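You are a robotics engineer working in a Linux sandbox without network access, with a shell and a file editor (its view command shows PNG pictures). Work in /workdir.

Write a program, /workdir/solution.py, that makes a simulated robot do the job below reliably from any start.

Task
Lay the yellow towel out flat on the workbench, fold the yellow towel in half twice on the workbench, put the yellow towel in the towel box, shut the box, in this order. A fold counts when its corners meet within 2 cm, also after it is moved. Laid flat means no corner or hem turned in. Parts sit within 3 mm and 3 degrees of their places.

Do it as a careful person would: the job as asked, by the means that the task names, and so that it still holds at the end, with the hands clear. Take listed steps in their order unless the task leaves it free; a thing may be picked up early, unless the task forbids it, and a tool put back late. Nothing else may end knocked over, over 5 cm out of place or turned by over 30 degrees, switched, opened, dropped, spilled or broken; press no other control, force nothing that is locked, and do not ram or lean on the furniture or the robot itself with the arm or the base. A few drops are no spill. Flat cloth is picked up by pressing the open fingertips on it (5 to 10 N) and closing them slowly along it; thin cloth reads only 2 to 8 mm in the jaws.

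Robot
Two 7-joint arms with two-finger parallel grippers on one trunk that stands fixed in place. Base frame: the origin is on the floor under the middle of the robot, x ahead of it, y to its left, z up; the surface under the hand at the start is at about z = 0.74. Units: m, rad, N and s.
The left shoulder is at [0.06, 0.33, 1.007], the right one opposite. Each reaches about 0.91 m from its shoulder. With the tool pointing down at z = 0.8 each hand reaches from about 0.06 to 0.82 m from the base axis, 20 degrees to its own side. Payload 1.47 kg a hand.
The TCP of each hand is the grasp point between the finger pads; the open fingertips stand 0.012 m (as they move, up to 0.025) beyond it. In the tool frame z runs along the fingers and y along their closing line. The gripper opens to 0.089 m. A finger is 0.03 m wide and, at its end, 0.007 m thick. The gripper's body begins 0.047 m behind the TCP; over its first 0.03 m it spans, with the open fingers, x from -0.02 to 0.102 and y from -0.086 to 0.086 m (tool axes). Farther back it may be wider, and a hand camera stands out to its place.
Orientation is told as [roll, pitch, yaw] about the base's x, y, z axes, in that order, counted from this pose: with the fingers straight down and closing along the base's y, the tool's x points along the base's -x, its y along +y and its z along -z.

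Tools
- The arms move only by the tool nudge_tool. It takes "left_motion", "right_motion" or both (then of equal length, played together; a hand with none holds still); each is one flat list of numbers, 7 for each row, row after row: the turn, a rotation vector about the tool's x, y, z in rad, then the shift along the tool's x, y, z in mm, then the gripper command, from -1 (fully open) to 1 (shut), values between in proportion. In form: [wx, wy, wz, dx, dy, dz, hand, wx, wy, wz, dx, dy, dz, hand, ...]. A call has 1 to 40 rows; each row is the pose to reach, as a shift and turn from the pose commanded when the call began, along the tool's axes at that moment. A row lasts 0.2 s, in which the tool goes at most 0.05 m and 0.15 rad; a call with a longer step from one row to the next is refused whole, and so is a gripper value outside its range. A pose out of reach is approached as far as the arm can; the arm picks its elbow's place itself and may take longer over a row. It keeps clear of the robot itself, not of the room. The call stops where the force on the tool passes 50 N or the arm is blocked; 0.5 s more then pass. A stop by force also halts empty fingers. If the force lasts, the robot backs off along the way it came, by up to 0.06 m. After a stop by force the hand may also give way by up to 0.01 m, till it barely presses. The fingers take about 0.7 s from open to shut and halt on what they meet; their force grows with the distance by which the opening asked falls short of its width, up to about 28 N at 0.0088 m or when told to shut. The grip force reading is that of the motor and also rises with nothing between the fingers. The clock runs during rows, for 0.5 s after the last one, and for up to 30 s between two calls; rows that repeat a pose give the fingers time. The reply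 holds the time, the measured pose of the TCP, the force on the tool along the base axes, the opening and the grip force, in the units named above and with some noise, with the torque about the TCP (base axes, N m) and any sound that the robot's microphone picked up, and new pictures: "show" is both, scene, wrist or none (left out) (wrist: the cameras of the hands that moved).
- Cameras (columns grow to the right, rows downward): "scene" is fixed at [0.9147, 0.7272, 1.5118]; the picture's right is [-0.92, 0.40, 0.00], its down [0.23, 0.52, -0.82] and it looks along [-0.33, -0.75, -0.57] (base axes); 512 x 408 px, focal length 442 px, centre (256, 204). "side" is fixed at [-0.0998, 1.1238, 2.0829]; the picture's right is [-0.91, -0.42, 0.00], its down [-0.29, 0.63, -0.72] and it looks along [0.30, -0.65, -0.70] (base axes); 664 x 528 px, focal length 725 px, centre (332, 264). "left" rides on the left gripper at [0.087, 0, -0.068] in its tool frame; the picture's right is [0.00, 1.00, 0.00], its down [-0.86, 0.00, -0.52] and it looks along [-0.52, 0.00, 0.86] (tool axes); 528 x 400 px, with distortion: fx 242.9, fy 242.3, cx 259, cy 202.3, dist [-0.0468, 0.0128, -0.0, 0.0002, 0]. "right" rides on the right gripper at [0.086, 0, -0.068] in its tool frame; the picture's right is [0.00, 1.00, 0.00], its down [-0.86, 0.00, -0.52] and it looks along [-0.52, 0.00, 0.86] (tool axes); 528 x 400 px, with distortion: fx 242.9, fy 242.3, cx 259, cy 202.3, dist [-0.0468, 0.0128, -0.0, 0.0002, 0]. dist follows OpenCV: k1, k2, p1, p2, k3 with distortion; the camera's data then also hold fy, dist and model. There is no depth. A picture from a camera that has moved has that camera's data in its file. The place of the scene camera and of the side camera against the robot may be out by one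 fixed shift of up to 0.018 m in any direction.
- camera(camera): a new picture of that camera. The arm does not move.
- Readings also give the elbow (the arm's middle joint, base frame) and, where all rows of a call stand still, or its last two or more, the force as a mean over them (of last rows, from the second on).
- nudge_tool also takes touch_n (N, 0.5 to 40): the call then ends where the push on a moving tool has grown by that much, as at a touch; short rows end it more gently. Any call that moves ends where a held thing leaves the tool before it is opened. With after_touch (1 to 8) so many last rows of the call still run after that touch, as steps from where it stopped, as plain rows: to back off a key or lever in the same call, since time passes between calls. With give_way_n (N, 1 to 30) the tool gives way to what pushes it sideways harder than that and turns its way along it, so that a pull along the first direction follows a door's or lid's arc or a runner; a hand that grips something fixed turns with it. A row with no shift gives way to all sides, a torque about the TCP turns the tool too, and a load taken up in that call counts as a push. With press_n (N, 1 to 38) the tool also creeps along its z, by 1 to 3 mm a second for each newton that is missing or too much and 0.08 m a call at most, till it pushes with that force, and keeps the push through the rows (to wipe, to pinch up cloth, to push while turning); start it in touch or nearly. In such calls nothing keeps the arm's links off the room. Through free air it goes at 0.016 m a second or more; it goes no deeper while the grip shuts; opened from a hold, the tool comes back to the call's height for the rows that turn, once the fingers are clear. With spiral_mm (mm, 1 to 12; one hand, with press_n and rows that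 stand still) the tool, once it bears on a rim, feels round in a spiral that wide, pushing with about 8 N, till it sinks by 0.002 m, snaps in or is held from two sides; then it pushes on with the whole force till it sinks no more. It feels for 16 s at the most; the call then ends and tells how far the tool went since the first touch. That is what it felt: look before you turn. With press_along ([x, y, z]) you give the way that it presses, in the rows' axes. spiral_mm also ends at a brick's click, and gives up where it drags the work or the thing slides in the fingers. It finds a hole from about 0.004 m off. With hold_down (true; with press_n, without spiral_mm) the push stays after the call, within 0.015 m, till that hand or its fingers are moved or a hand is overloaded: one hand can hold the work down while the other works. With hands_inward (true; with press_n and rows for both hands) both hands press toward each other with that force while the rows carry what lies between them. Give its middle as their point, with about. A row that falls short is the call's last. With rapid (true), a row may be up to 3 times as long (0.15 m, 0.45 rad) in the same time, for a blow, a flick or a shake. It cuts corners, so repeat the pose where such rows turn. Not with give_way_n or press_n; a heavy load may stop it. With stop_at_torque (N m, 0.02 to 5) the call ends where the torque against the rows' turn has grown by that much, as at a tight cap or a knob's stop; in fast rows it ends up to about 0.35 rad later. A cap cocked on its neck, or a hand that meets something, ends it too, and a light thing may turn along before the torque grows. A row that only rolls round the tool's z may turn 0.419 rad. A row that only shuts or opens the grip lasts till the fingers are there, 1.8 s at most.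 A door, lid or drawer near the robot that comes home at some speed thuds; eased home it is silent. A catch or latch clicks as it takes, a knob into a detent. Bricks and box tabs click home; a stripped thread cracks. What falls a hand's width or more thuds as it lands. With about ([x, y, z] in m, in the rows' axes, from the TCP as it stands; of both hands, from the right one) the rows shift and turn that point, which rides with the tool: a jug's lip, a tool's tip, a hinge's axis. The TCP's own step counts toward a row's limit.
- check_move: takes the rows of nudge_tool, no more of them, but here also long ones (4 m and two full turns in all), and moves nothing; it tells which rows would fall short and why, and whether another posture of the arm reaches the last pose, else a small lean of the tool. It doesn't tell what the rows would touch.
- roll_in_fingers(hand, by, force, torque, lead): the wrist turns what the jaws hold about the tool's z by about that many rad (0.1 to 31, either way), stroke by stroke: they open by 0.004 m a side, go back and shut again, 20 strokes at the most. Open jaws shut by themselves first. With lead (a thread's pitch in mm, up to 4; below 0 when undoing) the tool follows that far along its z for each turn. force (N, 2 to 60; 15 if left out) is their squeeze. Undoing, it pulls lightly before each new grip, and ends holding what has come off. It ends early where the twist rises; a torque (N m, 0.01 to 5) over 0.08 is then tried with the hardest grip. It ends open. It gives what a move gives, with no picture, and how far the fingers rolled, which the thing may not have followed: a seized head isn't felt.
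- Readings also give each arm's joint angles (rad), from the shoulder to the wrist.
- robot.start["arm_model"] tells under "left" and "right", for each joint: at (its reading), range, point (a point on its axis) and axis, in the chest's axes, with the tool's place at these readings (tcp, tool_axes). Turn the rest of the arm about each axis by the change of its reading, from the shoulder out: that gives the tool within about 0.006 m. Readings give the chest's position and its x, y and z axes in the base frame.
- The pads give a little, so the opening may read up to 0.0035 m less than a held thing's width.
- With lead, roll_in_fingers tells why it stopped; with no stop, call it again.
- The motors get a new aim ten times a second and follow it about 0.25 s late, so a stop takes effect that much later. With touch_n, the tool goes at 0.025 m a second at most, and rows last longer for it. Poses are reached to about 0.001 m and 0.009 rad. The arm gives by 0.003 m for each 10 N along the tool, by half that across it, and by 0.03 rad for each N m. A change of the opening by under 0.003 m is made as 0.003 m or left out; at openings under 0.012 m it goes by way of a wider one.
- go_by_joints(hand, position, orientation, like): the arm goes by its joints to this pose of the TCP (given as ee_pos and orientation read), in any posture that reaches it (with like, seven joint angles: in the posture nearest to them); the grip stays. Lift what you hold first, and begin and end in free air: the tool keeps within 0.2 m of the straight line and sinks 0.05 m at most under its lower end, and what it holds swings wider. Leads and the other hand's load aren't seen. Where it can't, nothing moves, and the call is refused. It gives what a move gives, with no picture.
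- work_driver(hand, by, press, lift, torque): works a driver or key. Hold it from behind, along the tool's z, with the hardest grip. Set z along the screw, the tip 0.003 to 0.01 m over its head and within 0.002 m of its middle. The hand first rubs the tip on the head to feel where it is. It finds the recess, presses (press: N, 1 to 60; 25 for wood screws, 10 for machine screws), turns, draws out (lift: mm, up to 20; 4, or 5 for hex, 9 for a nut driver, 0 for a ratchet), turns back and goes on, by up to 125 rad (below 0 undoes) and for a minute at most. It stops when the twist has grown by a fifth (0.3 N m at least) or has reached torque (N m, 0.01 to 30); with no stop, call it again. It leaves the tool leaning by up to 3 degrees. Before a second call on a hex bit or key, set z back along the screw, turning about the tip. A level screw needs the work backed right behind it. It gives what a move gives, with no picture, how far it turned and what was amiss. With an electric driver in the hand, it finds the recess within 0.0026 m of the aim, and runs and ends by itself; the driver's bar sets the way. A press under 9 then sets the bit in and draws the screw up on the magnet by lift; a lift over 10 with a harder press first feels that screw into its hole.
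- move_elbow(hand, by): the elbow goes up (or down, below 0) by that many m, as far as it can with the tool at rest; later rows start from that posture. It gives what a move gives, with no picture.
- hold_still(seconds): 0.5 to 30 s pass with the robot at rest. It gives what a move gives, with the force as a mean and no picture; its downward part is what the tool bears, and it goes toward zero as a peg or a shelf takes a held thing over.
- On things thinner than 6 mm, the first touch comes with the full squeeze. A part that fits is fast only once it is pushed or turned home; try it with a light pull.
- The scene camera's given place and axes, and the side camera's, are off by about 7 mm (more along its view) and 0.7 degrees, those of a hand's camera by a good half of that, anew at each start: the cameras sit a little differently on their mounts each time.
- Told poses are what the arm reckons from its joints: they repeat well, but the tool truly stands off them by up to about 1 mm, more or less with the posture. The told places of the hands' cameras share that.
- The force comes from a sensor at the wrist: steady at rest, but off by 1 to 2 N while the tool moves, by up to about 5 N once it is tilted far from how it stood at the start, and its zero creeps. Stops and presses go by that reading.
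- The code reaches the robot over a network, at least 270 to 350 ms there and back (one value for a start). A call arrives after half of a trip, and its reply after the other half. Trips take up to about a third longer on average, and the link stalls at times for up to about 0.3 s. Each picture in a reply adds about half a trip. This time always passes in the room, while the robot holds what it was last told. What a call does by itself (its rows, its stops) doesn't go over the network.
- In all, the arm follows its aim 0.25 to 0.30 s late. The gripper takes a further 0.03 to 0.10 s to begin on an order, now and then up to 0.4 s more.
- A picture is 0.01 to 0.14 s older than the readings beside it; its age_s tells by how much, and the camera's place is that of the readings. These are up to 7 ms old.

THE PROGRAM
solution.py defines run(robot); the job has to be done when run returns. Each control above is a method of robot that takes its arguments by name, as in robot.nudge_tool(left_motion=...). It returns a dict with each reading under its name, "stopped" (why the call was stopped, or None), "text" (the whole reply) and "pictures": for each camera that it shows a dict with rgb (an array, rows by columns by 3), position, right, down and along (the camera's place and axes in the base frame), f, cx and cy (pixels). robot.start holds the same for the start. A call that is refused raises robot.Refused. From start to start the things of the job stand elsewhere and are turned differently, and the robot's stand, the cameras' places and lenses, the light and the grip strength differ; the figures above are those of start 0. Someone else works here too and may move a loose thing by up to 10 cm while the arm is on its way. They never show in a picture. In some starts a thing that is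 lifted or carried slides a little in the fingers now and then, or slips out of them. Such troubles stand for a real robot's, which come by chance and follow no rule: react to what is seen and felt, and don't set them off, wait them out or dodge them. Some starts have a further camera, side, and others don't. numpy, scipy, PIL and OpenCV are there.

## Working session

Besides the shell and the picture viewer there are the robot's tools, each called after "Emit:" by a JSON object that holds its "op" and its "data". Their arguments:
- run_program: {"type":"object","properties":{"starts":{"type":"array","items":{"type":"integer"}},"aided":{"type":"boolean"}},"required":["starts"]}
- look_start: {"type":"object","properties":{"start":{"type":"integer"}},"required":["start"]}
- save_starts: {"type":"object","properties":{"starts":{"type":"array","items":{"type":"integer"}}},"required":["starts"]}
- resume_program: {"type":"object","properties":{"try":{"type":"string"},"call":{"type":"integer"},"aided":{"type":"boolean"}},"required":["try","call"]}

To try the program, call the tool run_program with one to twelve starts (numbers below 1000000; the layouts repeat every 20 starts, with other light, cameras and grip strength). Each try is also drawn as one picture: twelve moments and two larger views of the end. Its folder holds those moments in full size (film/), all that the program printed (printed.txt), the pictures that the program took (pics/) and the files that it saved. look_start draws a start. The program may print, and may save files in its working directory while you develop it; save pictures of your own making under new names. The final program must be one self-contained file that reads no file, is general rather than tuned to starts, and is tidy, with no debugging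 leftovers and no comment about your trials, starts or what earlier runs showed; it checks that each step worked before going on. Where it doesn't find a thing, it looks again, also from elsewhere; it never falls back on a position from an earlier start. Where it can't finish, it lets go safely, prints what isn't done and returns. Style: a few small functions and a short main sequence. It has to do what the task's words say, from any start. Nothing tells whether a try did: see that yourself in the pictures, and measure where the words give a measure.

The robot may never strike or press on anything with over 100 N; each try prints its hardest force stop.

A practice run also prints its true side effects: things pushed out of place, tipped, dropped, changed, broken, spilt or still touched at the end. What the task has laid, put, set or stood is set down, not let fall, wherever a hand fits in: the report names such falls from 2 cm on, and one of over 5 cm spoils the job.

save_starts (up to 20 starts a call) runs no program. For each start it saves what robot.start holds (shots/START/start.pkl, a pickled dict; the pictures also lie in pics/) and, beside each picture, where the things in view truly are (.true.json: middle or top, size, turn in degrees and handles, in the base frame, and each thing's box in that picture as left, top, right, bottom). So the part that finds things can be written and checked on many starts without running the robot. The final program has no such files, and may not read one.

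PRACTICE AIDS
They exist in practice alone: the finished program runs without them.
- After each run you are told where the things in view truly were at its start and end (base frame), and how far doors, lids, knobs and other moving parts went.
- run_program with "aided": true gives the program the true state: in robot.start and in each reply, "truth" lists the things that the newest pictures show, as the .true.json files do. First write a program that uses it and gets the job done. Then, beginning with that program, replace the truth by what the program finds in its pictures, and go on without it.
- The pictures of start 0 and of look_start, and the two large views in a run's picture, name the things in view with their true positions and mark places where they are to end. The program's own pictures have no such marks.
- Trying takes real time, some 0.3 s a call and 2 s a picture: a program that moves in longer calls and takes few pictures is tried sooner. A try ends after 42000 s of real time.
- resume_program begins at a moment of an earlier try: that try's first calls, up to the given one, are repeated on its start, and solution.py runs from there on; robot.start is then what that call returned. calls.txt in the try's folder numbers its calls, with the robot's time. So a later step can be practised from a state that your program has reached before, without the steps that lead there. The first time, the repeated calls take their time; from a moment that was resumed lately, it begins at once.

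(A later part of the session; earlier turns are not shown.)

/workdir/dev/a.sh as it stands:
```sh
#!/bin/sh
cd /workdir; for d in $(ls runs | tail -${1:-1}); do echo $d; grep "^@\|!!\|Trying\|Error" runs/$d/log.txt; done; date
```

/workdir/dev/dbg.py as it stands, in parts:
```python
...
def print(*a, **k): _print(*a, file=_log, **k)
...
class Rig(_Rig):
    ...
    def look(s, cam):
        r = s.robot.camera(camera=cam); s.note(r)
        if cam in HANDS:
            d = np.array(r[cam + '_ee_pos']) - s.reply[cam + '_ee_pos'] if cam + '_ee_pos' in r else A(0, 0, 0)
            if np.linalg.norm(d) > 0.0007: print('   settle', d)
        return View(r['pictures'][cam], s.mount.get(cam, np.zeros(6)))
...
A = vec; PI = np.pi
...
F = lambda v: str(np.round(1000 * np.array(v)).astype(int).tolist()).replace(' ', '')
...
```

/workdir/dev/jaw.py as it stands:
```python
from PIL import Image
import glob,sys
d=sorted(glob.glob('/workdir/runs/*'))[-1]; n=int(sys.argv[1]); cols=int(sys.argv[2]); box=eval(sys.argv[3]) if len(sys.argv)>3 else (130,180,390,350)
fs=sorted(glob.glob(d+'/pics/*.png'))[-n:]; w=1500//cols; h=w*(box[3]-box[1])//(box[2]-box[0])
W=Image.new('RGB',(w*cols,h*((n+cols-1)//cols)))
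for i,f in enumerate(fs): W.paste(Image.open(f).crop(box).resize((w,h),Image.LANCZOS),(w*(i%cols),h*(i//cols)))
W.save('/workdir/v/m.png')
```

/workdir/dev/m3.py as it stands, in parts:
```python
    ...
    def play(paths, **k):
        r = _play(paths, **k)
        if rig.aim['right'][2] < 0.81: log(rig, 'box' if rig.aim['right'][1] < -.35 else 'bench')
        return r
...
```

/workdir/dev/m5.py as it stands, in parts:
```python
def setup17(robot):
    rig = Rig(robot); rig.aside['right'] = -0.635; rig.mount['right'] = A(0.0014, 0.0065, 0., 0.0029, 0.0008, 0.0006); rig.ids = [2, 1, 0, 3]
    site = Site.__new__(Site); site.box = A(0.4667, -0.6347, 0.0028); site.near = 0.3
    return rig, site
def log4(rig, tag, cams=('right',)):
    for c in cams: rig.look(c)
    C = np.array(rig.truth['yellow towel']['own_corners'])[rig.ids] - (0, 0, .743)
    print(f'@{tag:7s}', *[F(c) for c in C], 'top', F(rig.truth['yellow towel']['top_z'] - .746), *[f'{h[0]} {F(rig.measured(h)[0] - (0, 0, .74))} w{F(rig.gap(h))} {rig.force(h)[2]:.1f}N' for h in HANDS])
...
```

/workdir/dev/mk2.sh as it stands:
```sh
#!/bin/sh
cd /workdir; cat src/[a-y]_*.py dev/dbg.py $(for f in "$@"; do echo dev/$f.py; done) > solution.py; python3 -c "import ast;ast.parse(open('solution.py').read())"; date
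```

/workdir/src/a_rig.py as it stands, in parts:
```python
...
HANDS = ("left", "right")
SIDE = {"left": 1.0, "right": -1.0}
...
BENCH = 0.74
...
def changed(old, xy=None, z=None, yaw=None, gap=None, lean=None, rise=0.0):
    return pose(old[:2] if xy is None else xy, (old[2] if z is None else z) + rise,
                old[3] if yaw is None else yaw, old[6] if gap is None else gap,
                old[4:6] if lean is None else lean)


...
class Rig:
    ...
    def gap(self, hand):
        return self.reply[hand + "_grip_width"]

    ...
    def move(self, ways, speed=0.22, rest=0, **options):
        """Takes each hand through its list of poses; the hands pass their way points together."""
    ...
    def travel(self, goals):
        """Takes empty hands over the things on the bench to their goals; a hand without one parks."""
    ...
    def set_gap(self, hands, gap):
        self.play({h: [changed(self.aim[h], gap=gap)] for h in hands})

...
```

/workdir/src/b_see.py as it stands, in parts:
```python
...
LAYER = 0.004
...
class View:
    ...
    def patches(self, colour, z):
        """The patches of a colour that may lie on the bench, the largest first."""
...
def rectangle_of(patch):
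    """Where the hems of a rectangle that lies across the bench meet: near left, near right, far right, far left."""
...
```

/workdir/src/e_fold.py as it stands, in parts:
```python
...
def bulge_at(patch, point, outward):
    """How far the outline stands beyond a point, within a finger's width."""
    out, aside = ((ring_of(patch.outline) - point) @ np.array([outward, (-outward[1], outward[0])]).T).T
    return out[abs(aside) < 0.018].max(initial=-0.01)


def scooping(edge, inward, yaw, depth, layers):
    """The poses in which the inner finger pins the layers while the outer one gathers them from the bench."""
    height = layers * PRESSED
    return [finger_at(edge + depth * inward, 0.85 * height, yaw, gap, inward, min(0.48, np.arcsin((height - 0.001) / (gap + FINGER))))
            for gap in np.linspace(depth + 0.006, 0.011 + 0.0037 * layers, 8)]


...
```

```bash
cd /workdir && cat > dev/m7.py <<'E'
def run(robot):
    rig, site = setup17(robot)
    p = next(iter(rig.look('right').patches('towel', BENCH + LAYER))); q = rectangle_of(p); X, Y = A(1, 0), A(0, 1)
    for off in (0.021, 0.075):
        ways = {}
        for h, c in zip(HANDS, q):
            pt = c - SIDE[h] * off * Y; ways[h] = scooping(pt - bulge_at(p, pt, -X) * X, X, SIDE[h] * PI / 2, 0.034, 1)
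        rig.travel({h: changed(way[0], rise=0.024) for h, way in ways.items()})
        rig.move({h: way[:1] for h, way in ways.items()}, speed=0.03, rest=1)
        rig.play({h: way[1:] for h, way in ways.items()})
        for g in (0.0147, 0.011, 0.0075, 0.004, 0):
            rig.set_gap(HANDS, g); print('@', F(g), *[f"{h[0]} w={1000*rig.gap(h):.1f} f={rig.reply[h + '_gripper_force']}" for h in HANDS])
        log4(rig, 'shut', HANDS)
        rig.play({h: way[::-2] + way[:1] for h, way in ways.items()}); log4(rig, 'open', ('right',))
E
sh dev/mk2.sh m5 m7
```

```text
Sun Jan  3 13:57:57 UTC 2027
```

Emit:
{"op": "resume_program", "data": {"try": "040_start17", "call": 83, "aided": true}}

```text
start 17: the program ran to its end; ended at 273 s after 25 calls; force stops 0; side effects: blot towel is still touched; picture: runs/044_start17/film.png
truly, at the start (base frame, m): yellow towel middle [0.717, 0.131, 0.762], its own corners [[0.72, 0.07, 0.76], [0.839, 0.151, 0.796], [0.663, 0.25, 0.776], [0.591, 0.086, 0.747]], 33% lying open; workbench top [0.647, -0.295, 0.74], turned -90.0 degrees; towel box top [0.467, -0.635, 0.745], turned -90.0 degrees; towel box lid middle [0.422, 0.105, 0.757], turned -2.0 degrees; drip tray middle [0.716, 0.128, 0.754], turned -113.0 degrees
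truly, at the end (base frame, m): yellow towel middle [0.444, -0.253, 0.743], its own corners [[0.581, -0.458, 0.743], [0.309, -0.447, 0.755], [0.311, -0.07, 0.753], [0.581, -0.06, 0.747]], 98% lying open; workbench top [0.647, -0.295, 0.74], turned -90.0 degrees; towel box top [0.467, -0.635, 0.745], turned -90.0 degrees; towel box lid middle [0.422, 0.105, 0.757], turned -2.0 degrees; towel box middle [0.467, -0.635, 0.767], turned -90.0 degrees
```

```bash
cd /workdir && sh dev/a.sh; python3 dev/jaw.py 6 6 "(180,170,340,350)"
```

```text
044_start17
@ 15 l w=13.3 f=2.2 r w=13.3 f=2.7
@ 11 l w=10.9 f=2.3 r w=10.5 f=4.6
@ 8 l w=7.7 f=5.6 r w=7.7 f=7.8
@ 4 l w=4.6 f=3.6 r w=6.3 f=10.0
@ 0 l w=4.6 f=2.9 r w=4.6 f=27.9
@shut    [329,-60,14] [332,-442,24] [583,-459,0] [581,-58,4] top 21 l [327,-79,28] w5 2.7N r [331,-430,30] w5 8.2N
@open    [321,-60,9] [310,-447,12] [583,-459,0] [581,-58,4] top 9 l [315,-80,26] w40 2.4N r [319,-430,27] w40 3.0N
@ 15 l w=12.3 f=0.5 r w=12.9 f=0.8
@ 11 l w=10.1 f=0.7 r w=10.1 f=1.4
@ 8 l w=5.6 f=14.2 r w=6.3 f=5.2
@ 4 l w=5.9 f=9.8 r w=5.9 f=8.2
@ 0 l w=4.9 f=27.3 r w=4.9 f=27.9
@shut    [313,-75,13] [329,-432,36] [581,-458,0] [581,-60,4] top 33 l [333,-133,27] w5 2.9N r [333,-376,27] w5 3.5N
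@open    [311,-70,10] [309,-447,12] [581,-458,0] [581,-60,4] top 9 l [321,-133,26] w40 2.4N r [322,-376,27] w40 2.7N
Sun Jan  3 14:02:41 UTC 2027
```

View /workdir/v/m.png

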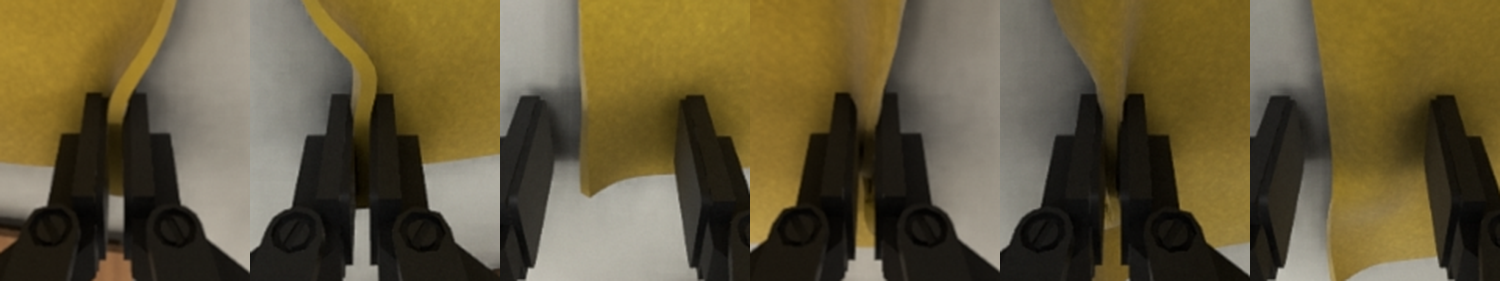

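```bash
cd /workdir && ls && wc -l src/* dev/*
```

```text
dev
pics
runs
shots
solution.py
src
src_bak_ctx5
start0
v
   230 src/a_rig.py
   234 src/b_see.py
   140 src/c_find.py
   161 src/d_flat.py
   187 src/e_fold.py
   102 src/f_lid.py
    36 src/g_main.py
     2 dev/a.sh
     3 dev/brief.sh
    14 dev/col.py
    22 dev/cyc.py
   101 dev/dbg.py
     8 dev/dists.py
     7 dev/dv.py
    13 dev/e1.py
    19 dev/e2.py
    14 dev/e3.py
    23 dev/e4.py
    24 dev/e5.py
    28 dev/e6.py
    13 dev/e7.py
    15 dev/e8.py
    25 dev/e9.py
     5 dev/f1.py
    17 dev/f1stat.py
     9 dev/g1.py
    21 dev/g2.py
     4 dev/g3.py
    29 dev/h1.py
    22 dev/h2.py
    25 dev/h3.py
    26 dev/h4.py
    41 dev/h5.py
     7 dev/jaw.py
     3 dev/k.sh
     3 dev/k1.py
    26 dev/k2.py
    50 dev/kx.py
     4 dev/last.sh
   118 dev/lib.py
    11 dev/m1.py
    23 dev/m2.py
    11 dev/m3.py
    16 dev/m4.py
    18 dev/m5.py
    16 dev/m6.py
    14 dev/m7.py
     2 dev/mk.sh
     2 dev/mk2.sh
    11 dev/mont.py
    84 dev/old_e_fold.txt
    17 dev/qstat.py
     4 dev/s.sh
    15 dev/sheet.py
    12 dev/slid.py
    23 dev/t1.py
    10 dev/t10.py
    13 dev/t2.py
    15 dev/t3.py
     8 dev/t4.py
    24 dev/t5.py
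    10 dev/t6.py
    14 dev/t7.py
     9 dev/t8.py
    14 dev/t9.py
    22 dev/top.py
     9 dev/truths.py
    16 dev/x.py
    36 dev/zoom.py
    18 dev/zoom0.py
  2328 total
```

```bash
cd /workdir && cat src/a_rig.py src/b_see.py
```

```text
"""Spreads a crumpled towel, folds it twice, lays it in its box and puts the lid on."""
from collections import namedtuple
from itertools import combinations

import cv2
import numpy as np
from scipy.ndimage import gaussian_filter1d, minimum_filter1d
from scipy.optimize import least_squares
from scipy.spatial.transform import Rotation

# ---------------------------------------------------------------- the robot

HANDS = ("left", "right")
SIDE = {"left": 1.0, "right": -1.0}
SHOULDER = {h: np.array([0.06, 0.33 * SIDE[h], 1.007]) for h in HANDS}
FINGERS_DOWN = np.diag([-1.0, 1.0, -1.0])
UP = np.array([0.0, 0.0, 1.0])
WIDE = 0.089          # full opening of the jaws
FINGER = 0.007        # thickness of a fingertip
BENCH = 0.74
EASY_POSTURE = [0.0, 0.0, 0.0, 1.8, 0.0, 1.4, 0.0]
CLEAR = 0.88          # an empty hand passes over everything at this height


class Trouble(Exception):
    """A step did not go as planned."""


class OutOfReach(Trouble):
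    """An arm could not follow its way."""


def vec(*values):
    return np.array(values, float)


def unit(v):
    return v / np.linalg.norm(v)


def heading(v):
    return np.arctan2(v[1], v[0])


def along(angle):
    return vec(np.cos(angle), np.sin(angle))


def wrapped(angle, period=2 * np.pi):
    return (angle + period / 2) % period - period / 2


def tip_length(gap):
    """How far the fingertips stand beyond the TCP at this opening."""
    return 0.012 + 0.055 * (np.sqrt(1 - ((gap / 2 - 0.009) / 0.055) ** 2) - 0.764)


def pose(xy, z, yaw, gap, lean=(0.0, 0.0)):
    """A hand pose; lean is the level direction the fingers point in, times the angle."""
    return vec(xy[0], xy[1], z, yaw, lean[0], lean[1], gap)


def changed(old, xy=None, z=None, yaw=None, gap=None, lean=None, rise=0.0):
    return pose(old[:2] if xy is None else xy, (old[2] if z is None else z) + rise,
                old[3] if yaw is None else yaw, old[6] if gap is None else gap,
                old[4:6] if lean is None else lean)


def axes_of(p):
    turn = Rotation.from_rotvec([p[5], -p[4], 0]) * Rotation.from_rotvec([0, 0, p[3]])
    return turn.as_matrix() @ FINGERS_DOWN


def overreach(hand, p):
    """By how much the wrist would be too far from the shoulder."""
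    z = axes_of(p)[:, 2]
    d = SHOULDER[hand] - p[:3] + 0.247 * z
    return np.hypot(d @ z, np.linalg.norm(d - (d @ z) * z) - 0.076) - 0.632


def within_reach(hand, p):
    """The pose, leaning away from the shoulder as far as its reach needs."""
    p, out = p.copy(), unit(p[:2] - SHOULDER[hand][:2])
    for _ in range(120):
        if overreach(hand, p) <= 0:
            break
        p[4:6] += 0.01 * out
    return p


def closing_yaw(direction):
    """A yaw with which the jaws close along a direction."""
    return heading(direction) - np.pi / 2


def half_turns(hand, *stations):
    """The half turns to add to the yaws of (xy, yaw) stations to keep the wrist in mid-range."""
    turns = [yaw - heading(xy[:2] - SHOULDER[hand][:2]) for xy, yaw in stations]
    return np.pi * np.round(SIDE[hand] - (max(turns) + min(turns)) / (2 * np.pi))


def other(hand):
    return HANDS[hand == "left"]


class Rig:
    """Moves the hands through way points given in the base frame."""

    def __init__(self, robot):
        self.robot, self.reply = robot, robot.start
        self.aim, self.sent, self.mount = {}, {}, {h: np.zeros(6) for h in HANDS}
        self.aside = {"left": 0.62, "right": -0.43}
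        for hand in HANDS:
            self.take_reading(hand, 0.0 if self.reply[hand + "_gripper_force"] > 2 else self.gap(hand))

    def call(self, control, **arguments):
        try:
            self.reply = getattr(self.robot, control)(**arguments)
        except self.robot.Refused as refusal:
            raise Trouble(str(refusal))

    def gap(self, hand):
        return self.reply[hand + "_grip_width"]

    def force(self, hand):
        return np.array(self.reply[hand + "_ft_force"])

    def measured(self, hand):
        turn = Rotation.from_euler("xyz", self.reply[hand + "_orientation"])
        return np.array(self.reply[hand + "_ee_pos"]), turn.as_matrix() @ FINGERS_DOWN

    def take_reading(self, hand, gap):
        position, axes = self.sent[hand] = self.measured(hand)
        level = axes[:2, 2]
        lean = level * np.arctan2(np.linalg.norm(level), -axes[2, 2]) / max(np.linalg.norm(level), 1e-9)
        x = Rotation.from_rotvec([-lean[1], lean[0], 0]).apply(axes[:, 0])
        near = self.aim[hand][3] if hand in self.aim else 2.2 * SIDE[hand]
        self.aim[hand] = pose(position, position[2], near + wrapped(heading(-x) - near), gap, lean)

    def rows(self, hand, poses):
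        origin, axes = self.sent[hand]
        flat = []
        for p in poses:
            flat += [*Rotation.from_matrix(axes.T @ axes_of(p)).as_rotvec(),
                     *(1000 * axes.T @ (p[:3] - origin)), np.clip(1 - 2 * p[6] / WIDE, -1, 1)]
        return [float(v) for v in flat]

    def play(self, paths, **options):
        """Runs one row for each pose; tells whether a touch that was asked for ended it."""
        for start in range(0, len(next(iter(paths.values()))), 40):
            part = {h: path[start:start + 40] for h, path in paths.items()}
            real = {h: [within_reach(h, p) for p in path] for h, path in part.items()}
            self.call("nudge_tool", **{h + "_motion": self.rows(h, real[h]) for h in part}, **options)
            stopped, short = self.reply["stopped"], "out of reach" in self.reply["text"]
            for hand in part:
                end, reached = real[hand][-1], self.measured(hand)[0]
                in_the_air = end[2] > BENCH + 0.04
                self.aim[hand], self.sent[hand] = part[hand][-1], (reached if in_the_air else end[:3], axes_of(end))
                if stopped or short or "press_n" in options or np.linalg.norm(reached - end[:3]) > 0.0055:
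                    self.take_reading(hand, end[6])
            if stopped and "as was asked" in stopped:
                return True
            if stopped or short:
                raise Trouble(stopped) if stopped else OutOfReach("a pose is out of reach")
        return False

    def move(self, ways, speed=0.22, rest=0, **options):
        """Takes each hand through its list of poses; the hands pass their way points together."""
        paths = {h: [self.aim[h]] for h in ways}
        for k in range(max(map(len, ways.values()))):
            legs = {h: (paths[h][-1], way[min(k, len(way) - 1)]) for h, way in ways.items()}
            steps = max(self.steps(h, a, b, speed) for h, (a, b) in legs.items())
            if any(np.abs(b - a).max() > 1e-5 for a, b in legs.values()):
                for hand, (a, b) in legs.items():
                    paths[hand] += list(np.linspace(a, b, steps + 1)[1:])
        return self.play({h: path[1:] + path[-1:] * rest for h, path in paths.items()}, **options)

    @staticmethod
    def steps(hand, a, b, speed):
        steps = max(1, int(np.ceil(np.linalg.norm((b - a)[:3]) / (0.2 * speed))), int(np.ceil(abs(b[3] - a[3]) / 0.13)))
        while True:
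            turns = Rotation.from_matrix([axes_of(within_reach(hand, p)) for p in np.linspace(a, b, steps + 1)])
            if (turns[:-1].inv() * turns[1:]).magnitude().max() < 0.135:
                return steps
            steps += 1 + steps // 8

    def parked(self, hand):
        return pose((0.38, self.aside[hand]), 1.02, SIDE[hand] * np.pi, WIDE)

    def travel(self, goals):
        """Takes empty hands over the things on the bench to their goals; a hand without one parks."""
        goals = {h: goals.get(h, self.parked(h)) for h in HANDS}
        goals = {h: p for h, p in goals.items() if np.abs(p - self.aim[h]).max() > 1e-4}
        if not goals:
            return
        high = lambda p, z=CLEAR: changed(p, z=max(p[2], z))
        try:
            for hand in filter(self.is_twisted, goals):
                self.move({hand: [high(self.aim[hand], CLEAR + 0.07)]}, rest=1)
                self.swing(hand, self.aim[hand])
            self.move({h: [high(self.aim[h]), high(p), p] for h, p in goals.items()})
        except OutOfReach:
            for hand in sorted(goals, key=lambda h: -SIDE[h] * (goals[h][1] - self.aim[h][1])):
                self.swing(hand, high(goals[hand], CLEAR + 0.07))
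            self.move({h: [p] for h, p in goals.items()})

    def is_twisted(self, hand):
        """Whether the upper arm has drifted toward the end of a joint."""
        return np.abs(self.reply[hand + "_joint angles"][:3]).max() > 1.5

    def swing(self, hand, goal):
        """Goes to a pose by the joints, in a posture far from their ends."""
        real = within_reach(hand, goal)
        angles = Rotation.from_matrix(axes_of(real) @ FINGERS_DOWN).as_euler("xyz")
        self.call("go_by_joints", hand=hand, position=real[:3].tolist(), orientation=angles.tolist(), like=EASY_POSTURE)
        self.aim[hand] = goal
        self.take_reading(hand, goal[6])

    def set_gap(self, hands, gap):
        self.play({h: [changed(self.aim[h], gap=gap)] for h in hands})

    def touch_down(self, hand, lowest, force=4):
        """Lowers the hand gently; tells whether it met something."""
        return self.move({hand: [changed(self.aim[hand], z=lowest)]}, speed=0.025, touch_n=force)

    def holds(self, hand):
        return self.aim[hand][6] == 0 and self.gap(hand) > 0.0015

    def look(self, hand):
        return View(self.robot.camera(camera=hand)["pictures"][hand], self.mount[hand])


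# ---------------------------------------------------------------- pictures

BOX = vec(0.25, 0.19)         # outer size of the box and of its lid
RIM = BENCH + 0.055
PLATE, PLUG = 0.004, 0.007    # thickness of the lid's plate and of the plug under it
LID_TOP = BENCH + PLUG + PLATE
KNOB = 0.03
TOWEL = vec(0.40, 0.277)
LAYER = 0.004
BLUR = 0.7                    # pixels by which an outline lies inside the true edge


class View:
    """A picture with its camera's geometry and the colours of the things in it."""

    def __init__(self, picture, mount=np.zeros(6)):
        self.told = np.array(picture["position"]), np.column_stack([picture[k] for k in ("right", "down", "along")])
        self.lens = np.array([[picture["f"], 0, picture["cx"]], [0, picture.get("fy", picture["f"]), picture["cy"]], [0, 0, 1.0]])
        self.dist = np.array(picture.get("dist", np.zeros(5)), float)
        self.remount(mount)
        rgb = cv2.GaussianBlur(np.asarray(picture["rgb"], np.float32), (0, 0), 0.7) + 1
        top, low = rgb.max(2), rgb.min(2)
        grey = (top - low < 0.25 * top) & (top > np.percentile(top, 35)) & (top < 250)
        rgb /= np.median(rgb[grey], 0) if grey.sum() > 500 else np.median(rgb)
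        red, green, blue = cv2.resize(rgb, None, fx=2, fy=2, interpolation=cv2.INTER_LINEAR).transpose(2, 0, 1)
        warmth, near = red - blue, np.ones((11, 11))
        tinted = cv2.dilate(((warmth > 0.24 * red) & (warmth > 0.06)).astype(np.uint8), near) > 0
        warm = tinted & (warmth > np.minimum(0.33 * red, 0.5 * cv2.dilate(warmth, near)))
        reddish = red - green > 0.40 * warmth
        self.richness = warmth / red
        self.masks = {"towel": warm & ~reddish, "wood": warm & reddish,
                      "tray": (warmth < -0.25 * blue) & (blue > 0.3),
                      "pale": (np.abs(warmth) < 0.2 * red) & (red > 0.5),
                      "dark": (np.maximum(red, blue) < 0.33) & ~warm}

    def remount(self, mount):
        """Corrects the told place of the camera by a small turn and shift in its own axes."""
        position, axes = self.told
        self.position, self.axes = position + axes @ mount[3:], axes @ Rotation.from_rotvec(mount[:3]).as_matrix()

    def slopes(self, pixels):
        return cv2.undistortPoints(np.reshape(pixels, (-1, 1, 2)).astype(float), self.lens, self.dist)[:, 0]

    def on_plane(self, slopes, z):
        rays = np.column_stack([slopes, np.ones(len(slopes))]) @ self.axes.T
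        return (self.position + rays * ((z - self.position[2]) / np.minimum(rays[:, 2:], -0.05)))[:, :2]

    def slopes_to(self, points):
        local = (points - self.position) @ self.axes
        return local[:, :2] / np.maximum(local[:, 2:], 0.01)

    def shows(self, colour, xy, z):
        """For each point at height z, whether the picture has this colour there."""
        slopes = self.slopes_to(np.column_stack([xy, np.full(len(xy), z)])).clip(-1.6, 1.6)
        pixels = cv2.projectPoints(np.column_stack([slopes, np.ones(len(xy))]), np.zeros(3), np.zeros(3), self.lens, self.dist)[0]
        mask = np.pad(self.masks[colour], 1)
        column, row = np.clip(2 * pixels[:, 0] + 2, 0, vec(*mask.shape[::-1]) - 1).astype(int).T
        return mask[row, column]

    def patches(self, colour, z):
        """The patches of a colour that may lie on the bench, the largest first."""
        opened = lambda name, size: cv2.morphologyEx(self.masks[name].astype(np.uint8), cv2.MORPH_OPEN, np.ones((size, size)))
        hidden = cv2.dilate(opened("dark", 13), np.ones((11, 11)))
        hidden[:3], hidden[-3:], hidden[:, :3], hidden[:, -3:] = 1, 1, 1, 1
        found = []
        for contour in cv2.findContours(opened(colour, 3), cv2.RETR_EXTERNAL, cv2.CHAIN_APPROX_NONE)[0]:
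            pixels = contour[:, 0]
            if len(pixels) < 80:
                continue
            inside = cv2.drawContours(np.zeros_like(hidden), [contour], 0, 1, -1) > 0
            if colour != "towel" or np.percentile(self.richness[inside], 75) > 0.52:
                found.append(Patch(self, self.slopes(pixels / 2 - 0.25), hidden[pixels[:, 1], pixels[:, 0]] == 0, z))
        return sorted((p for p in found if 0.2 < p.middle[0] < 1.05 and abs(p.middle[1]) < 0.9), key=lambda p: -p.area)

    def knobs(self, z):
        """Where round, pale spots of the knob's size lie amid wood."""
        contours, family = cv2.findContours(self.masks["wood"].astype(np.uint8), cv2.RETR_CCOMP, cv2.CHAIN_APPROX_NONE)
        holes = [self.on_plane(self.slopes(c / 2 - 0.25), z) for k, c in enumerate(contours) if family[0, k, 3] >= 0 and len(c) > 40]
        circles = [(*cv2.minEnclosingCircle(h.astype(np.float32)), cv2.contourArea(h.astype(np.float32))) for h in holes]
        return [vec(*xy) for xy, radius, area in circles
                if 0.7 < 2 * radius / KNOB < 1.7 and area > 1.8 * radius ** 2 and self.shows("pale", np.array([xy]), z)[0]]


class Patch:
    """The outline of a patch of colour; where it is not clear, something hides its true edge."""

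    def __init__(self, view, slopes, clear, z):
        self.view, self.slopes, self.clear = view, slopes, clear
        self.bounds = slopes[clear & (beyond_hull(slopes, slopes) > -0.008)][::3]
        self.outline = view.on_plane(slopes, z)
        self.area = cv2.contourArea(self.outline.astype(np.float32))
        middle, size, angle = cv2.minAreaRect(self.outline.astype(np.float32))
        self.middle, self.size = vec(*middle), np.sort(size)[::-1]
        self.yaw = np.radians(angle) + (size[0] < size[1]) * np.pi / 2
        self.whole = clear.mean() > 0.98


def block_corners(place, size, heights):
    """The corners of an upright block at place = (x, y, yaw)."""
    length, width = along(place[2]) * size[0] / 2, along(place[2] + np.pi / 2) * size[1] / 2
    return np.array([[*(place[:2] + a * length + b * width), z] for z in heights for a, b in ((1, 1), (-1, 1), (-1, -1), (1, -1))])


def footprint(place, size=BOX):
    return block_corners(place, size, [0])[:, :2].astype(np.float32)


def box_in(view):
    """The wooden patch that is as large as the box and has no knob."""
    knobs = view.knobs(RIM)
    for patch in view.patches("wood", RIM):
        if 0.5 < patch.area / BOX.prod() < 1.6 and patch.size[0] < 0.34 and all(np.linalg.norm(k - patch.middle) > 0.08 for k in knobs):
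            return patch


Lid = namedtuple("Lid", "middle yaw whole")


def lid_in(view):
    """Of the rectangles around a knob, the one whose border best parts wood from the rest."""
    def wood_on(place, margin):
        corners = footprint(place, BOX + 2 * margin)
        return view.shows("wood", np.vstack(np.linspace(corners, np.roll(corners, 1, 0), 30)), LID_TOP).mean()

    places = [vec(*knob, yaw) for knob in view.knobs(LID_TOP + 0.017) for yaw in np.arange(-np.pi / 2, np.pi / 2, 0.02)]
    contrasts = [np.mean([wood_on(place, -margin) - wood_on(place, margin) for margin in (0.003, 0.006, 0.012)]) for place in places]
    if max(contrasts, default=0) > 0.35:
        place = places[np.argmax(contrasts)]
        return Lid(place[:2], place[2], True)


def beyond_hull(points, others):
    """How far each point lies outside the convex hull of others."""
    hull = others[cv2.convexHull(1000 * others.astype(np.float32), returnPoints=False)[:, 0]]
    edges = np.roll(hull, -1, 0) - hull
    normals = edges[:, ::-1] * (1, -1) / np.linalg.norm(edges, axis=1, keepdims=True)
    return (points @ normals.T - (hull * normals).sum(1)).max(1)


def outline_gaps(patch, corners):
    """How many pixels each point of the outline lies outside the picture of a block."""
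    return beyond_hull(patch.bounds, patch.view.slopes_to(corners)) * patch.view.lens[0, 0]


def softened(gaps, scale):
    return np.sign(gaps) * scale * np.sqrt(np.log1p((gaps / scale) ** 2))


def fit_block(patch, place, heights, slack=0.001):
    """Fits a block as large as the box: (x, y, yaw, rise, two slopes), and the share of the outline that agrees."""
    def gaps(q):
        corners = block_corners(q[:3], BOX, vec(*heights) + q[3])
        corners[:, 2] += (corners[:, :2] - q[:2]) @ q[4:]
        return outline_gaps(patch, corners) + BLUR

    q = vec(*place[:3], 0, 0, 0)
    for scale in (20, 4, 0.7):
        q = least_squares(lambda q: np.append(softened(gaps(q), scale), q[3:] / slack), q, x_scale=0.004).x
    return q, np.mean(np.abs(gaps(q)) < 2)


def fit_mount(patches, place):
    """The correction of a camera's told place with which its views of the box agree, and the box's place."""
    def errors(q, scale):
        for patch in patches:
            patch.view.remount(q[:6])
        corners = block_corners(q[6:9], BOX, (BENCH, RIM))
        gaps = np.concatenate([outline_gaps(patch, corners) + q[9] for patch in patches])
        return np.concatenate([softened(gaps, scale), q[:3] / 0.0017, q[3:6] / 0.001])

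    q = vec(*np.zeros(6), *place, BLUR)
    for scale in (4, 0.7):
        fit = least_squares(errors, q, args=(scale,), x_scale=[0.004] * 9 + [1])
        q = fit.x
    return q[:6], q[6:9], np.mean(np.abs(fit.fun) < 1)


Corner = namedtuple("Corner", "tip inward opening blunt flaw")


def ring_of(outline, step=0.002):
    """The outline as evenly spaced points, counter-clockwise."""
    points = gaussian_filter1d(outline, 1.5, axis=0, mode="wrap")
    if cv2.contourArea(points.astype(np.float32), oriented=True) < 0:
        points = points[::-1]
    points = np.vstack([points, points[:1]])
    way = np.append(0, np.linalg.norm(np.diff(points, axis=0), axis=1).cumsum())
    return np.column_stack([np.interp(np.arange(0, way[-1], step), way, points[:, k]) for k in (0, 1)])


def line_through(points):
    """A point on the best line, its direction from the first point to the last, and the points' scatter."""
    middle = points.mean(0)
    _, spread, axes = np.linalg.svd(points - middle)
    return middle, axes[0] * np.sign(axes[0] @ (points[-1] - points[0])), spread[1] / np.sqrt(len(points))


def meeting_of(a, u, b, v):
    return a + u * np.linalg.lstsq(np.column_stack([u, -v]), b - a, rcond=None)[0][0]


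def corners_of(outline):
    """The tips of an outline; the flaw tells how unlike a crisp, square cloth corner each one is."""
    ring = ring_of(outline)
    angle = (heading((np.roll(ring, 13, 0) - ring).T) - heading((np.roll(ring, -13, 0) - ring).T)) % (2 * np.pi)
    corners = []
    for i in np.flatnonzero((angle == minimum_filter1d(angle, 17, mode="wrap")) & (angle < 2.45)):
        (a, u, rough_u), (b, v, rough_v) = (line_through(ring.take(i + way * np.arange(4, 24), 0, mode="wrap")) for way in (1, -1))
        opening = (heading(v) - heading(u)) % (2 * np.pi)
        inward = unit(ring.take(i + np.arange(-20, 21), 0, mode="wrap").mean(0) - ring[i])
        near = ring.take(i + np.arange(-6, 7), 0, mode="wrap")
        tip = near[np.argmin(near @ inward)]
        blunt = np.linalg.norm(meeting_of(a, u, b, v) - tip)
        flaw = min(blunt / 0.007, 2) + min((rough_u + rough_v) / 0.002, 1.5) + abs(opening - np.pi / 2) / (0.3 if opening > np.pi / 2 else 0.8)
        corners.append(Corner(tip - 0.002 * inward, inward, opening, blunt, flaw))
    return corners


def rectangle_of(patch):
    """Where the hems of a rectangle that lies across the bench meet: near left, near right, far right, far left."""
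    left = along(wrapped(patch.yaw - np.pi / 2, np.pi) + np.pi / 2)
    frame = np.array([(left[1], -left[0]), left])
    ring = (ring_of(patch.outline) - patch.middle) @ frame.T
    corners = []
    for signs in ((-1, 1), (-1, -1), (1, -1), (1, 1)):
        inset = patch.size[::-1] / 2 - ring * signs
        hems = [ring[(inset[:, k] < np.minimum(0.035, inset[:, 1 - k] - 0.012)) & (abs(inset[:, 1 - k] - 0.065) < 0.04)] for k in (0, 1)]
        if min(map(len, hems)) < 15:
            raise Trouble("the towel is not a rectangle")
        (a, u, _), (b, v, _) = map(line_through, hems)
        corners.append(meeting_of(a, u, b, v))
    return patch.middle + np.array(corners) @ frame
```

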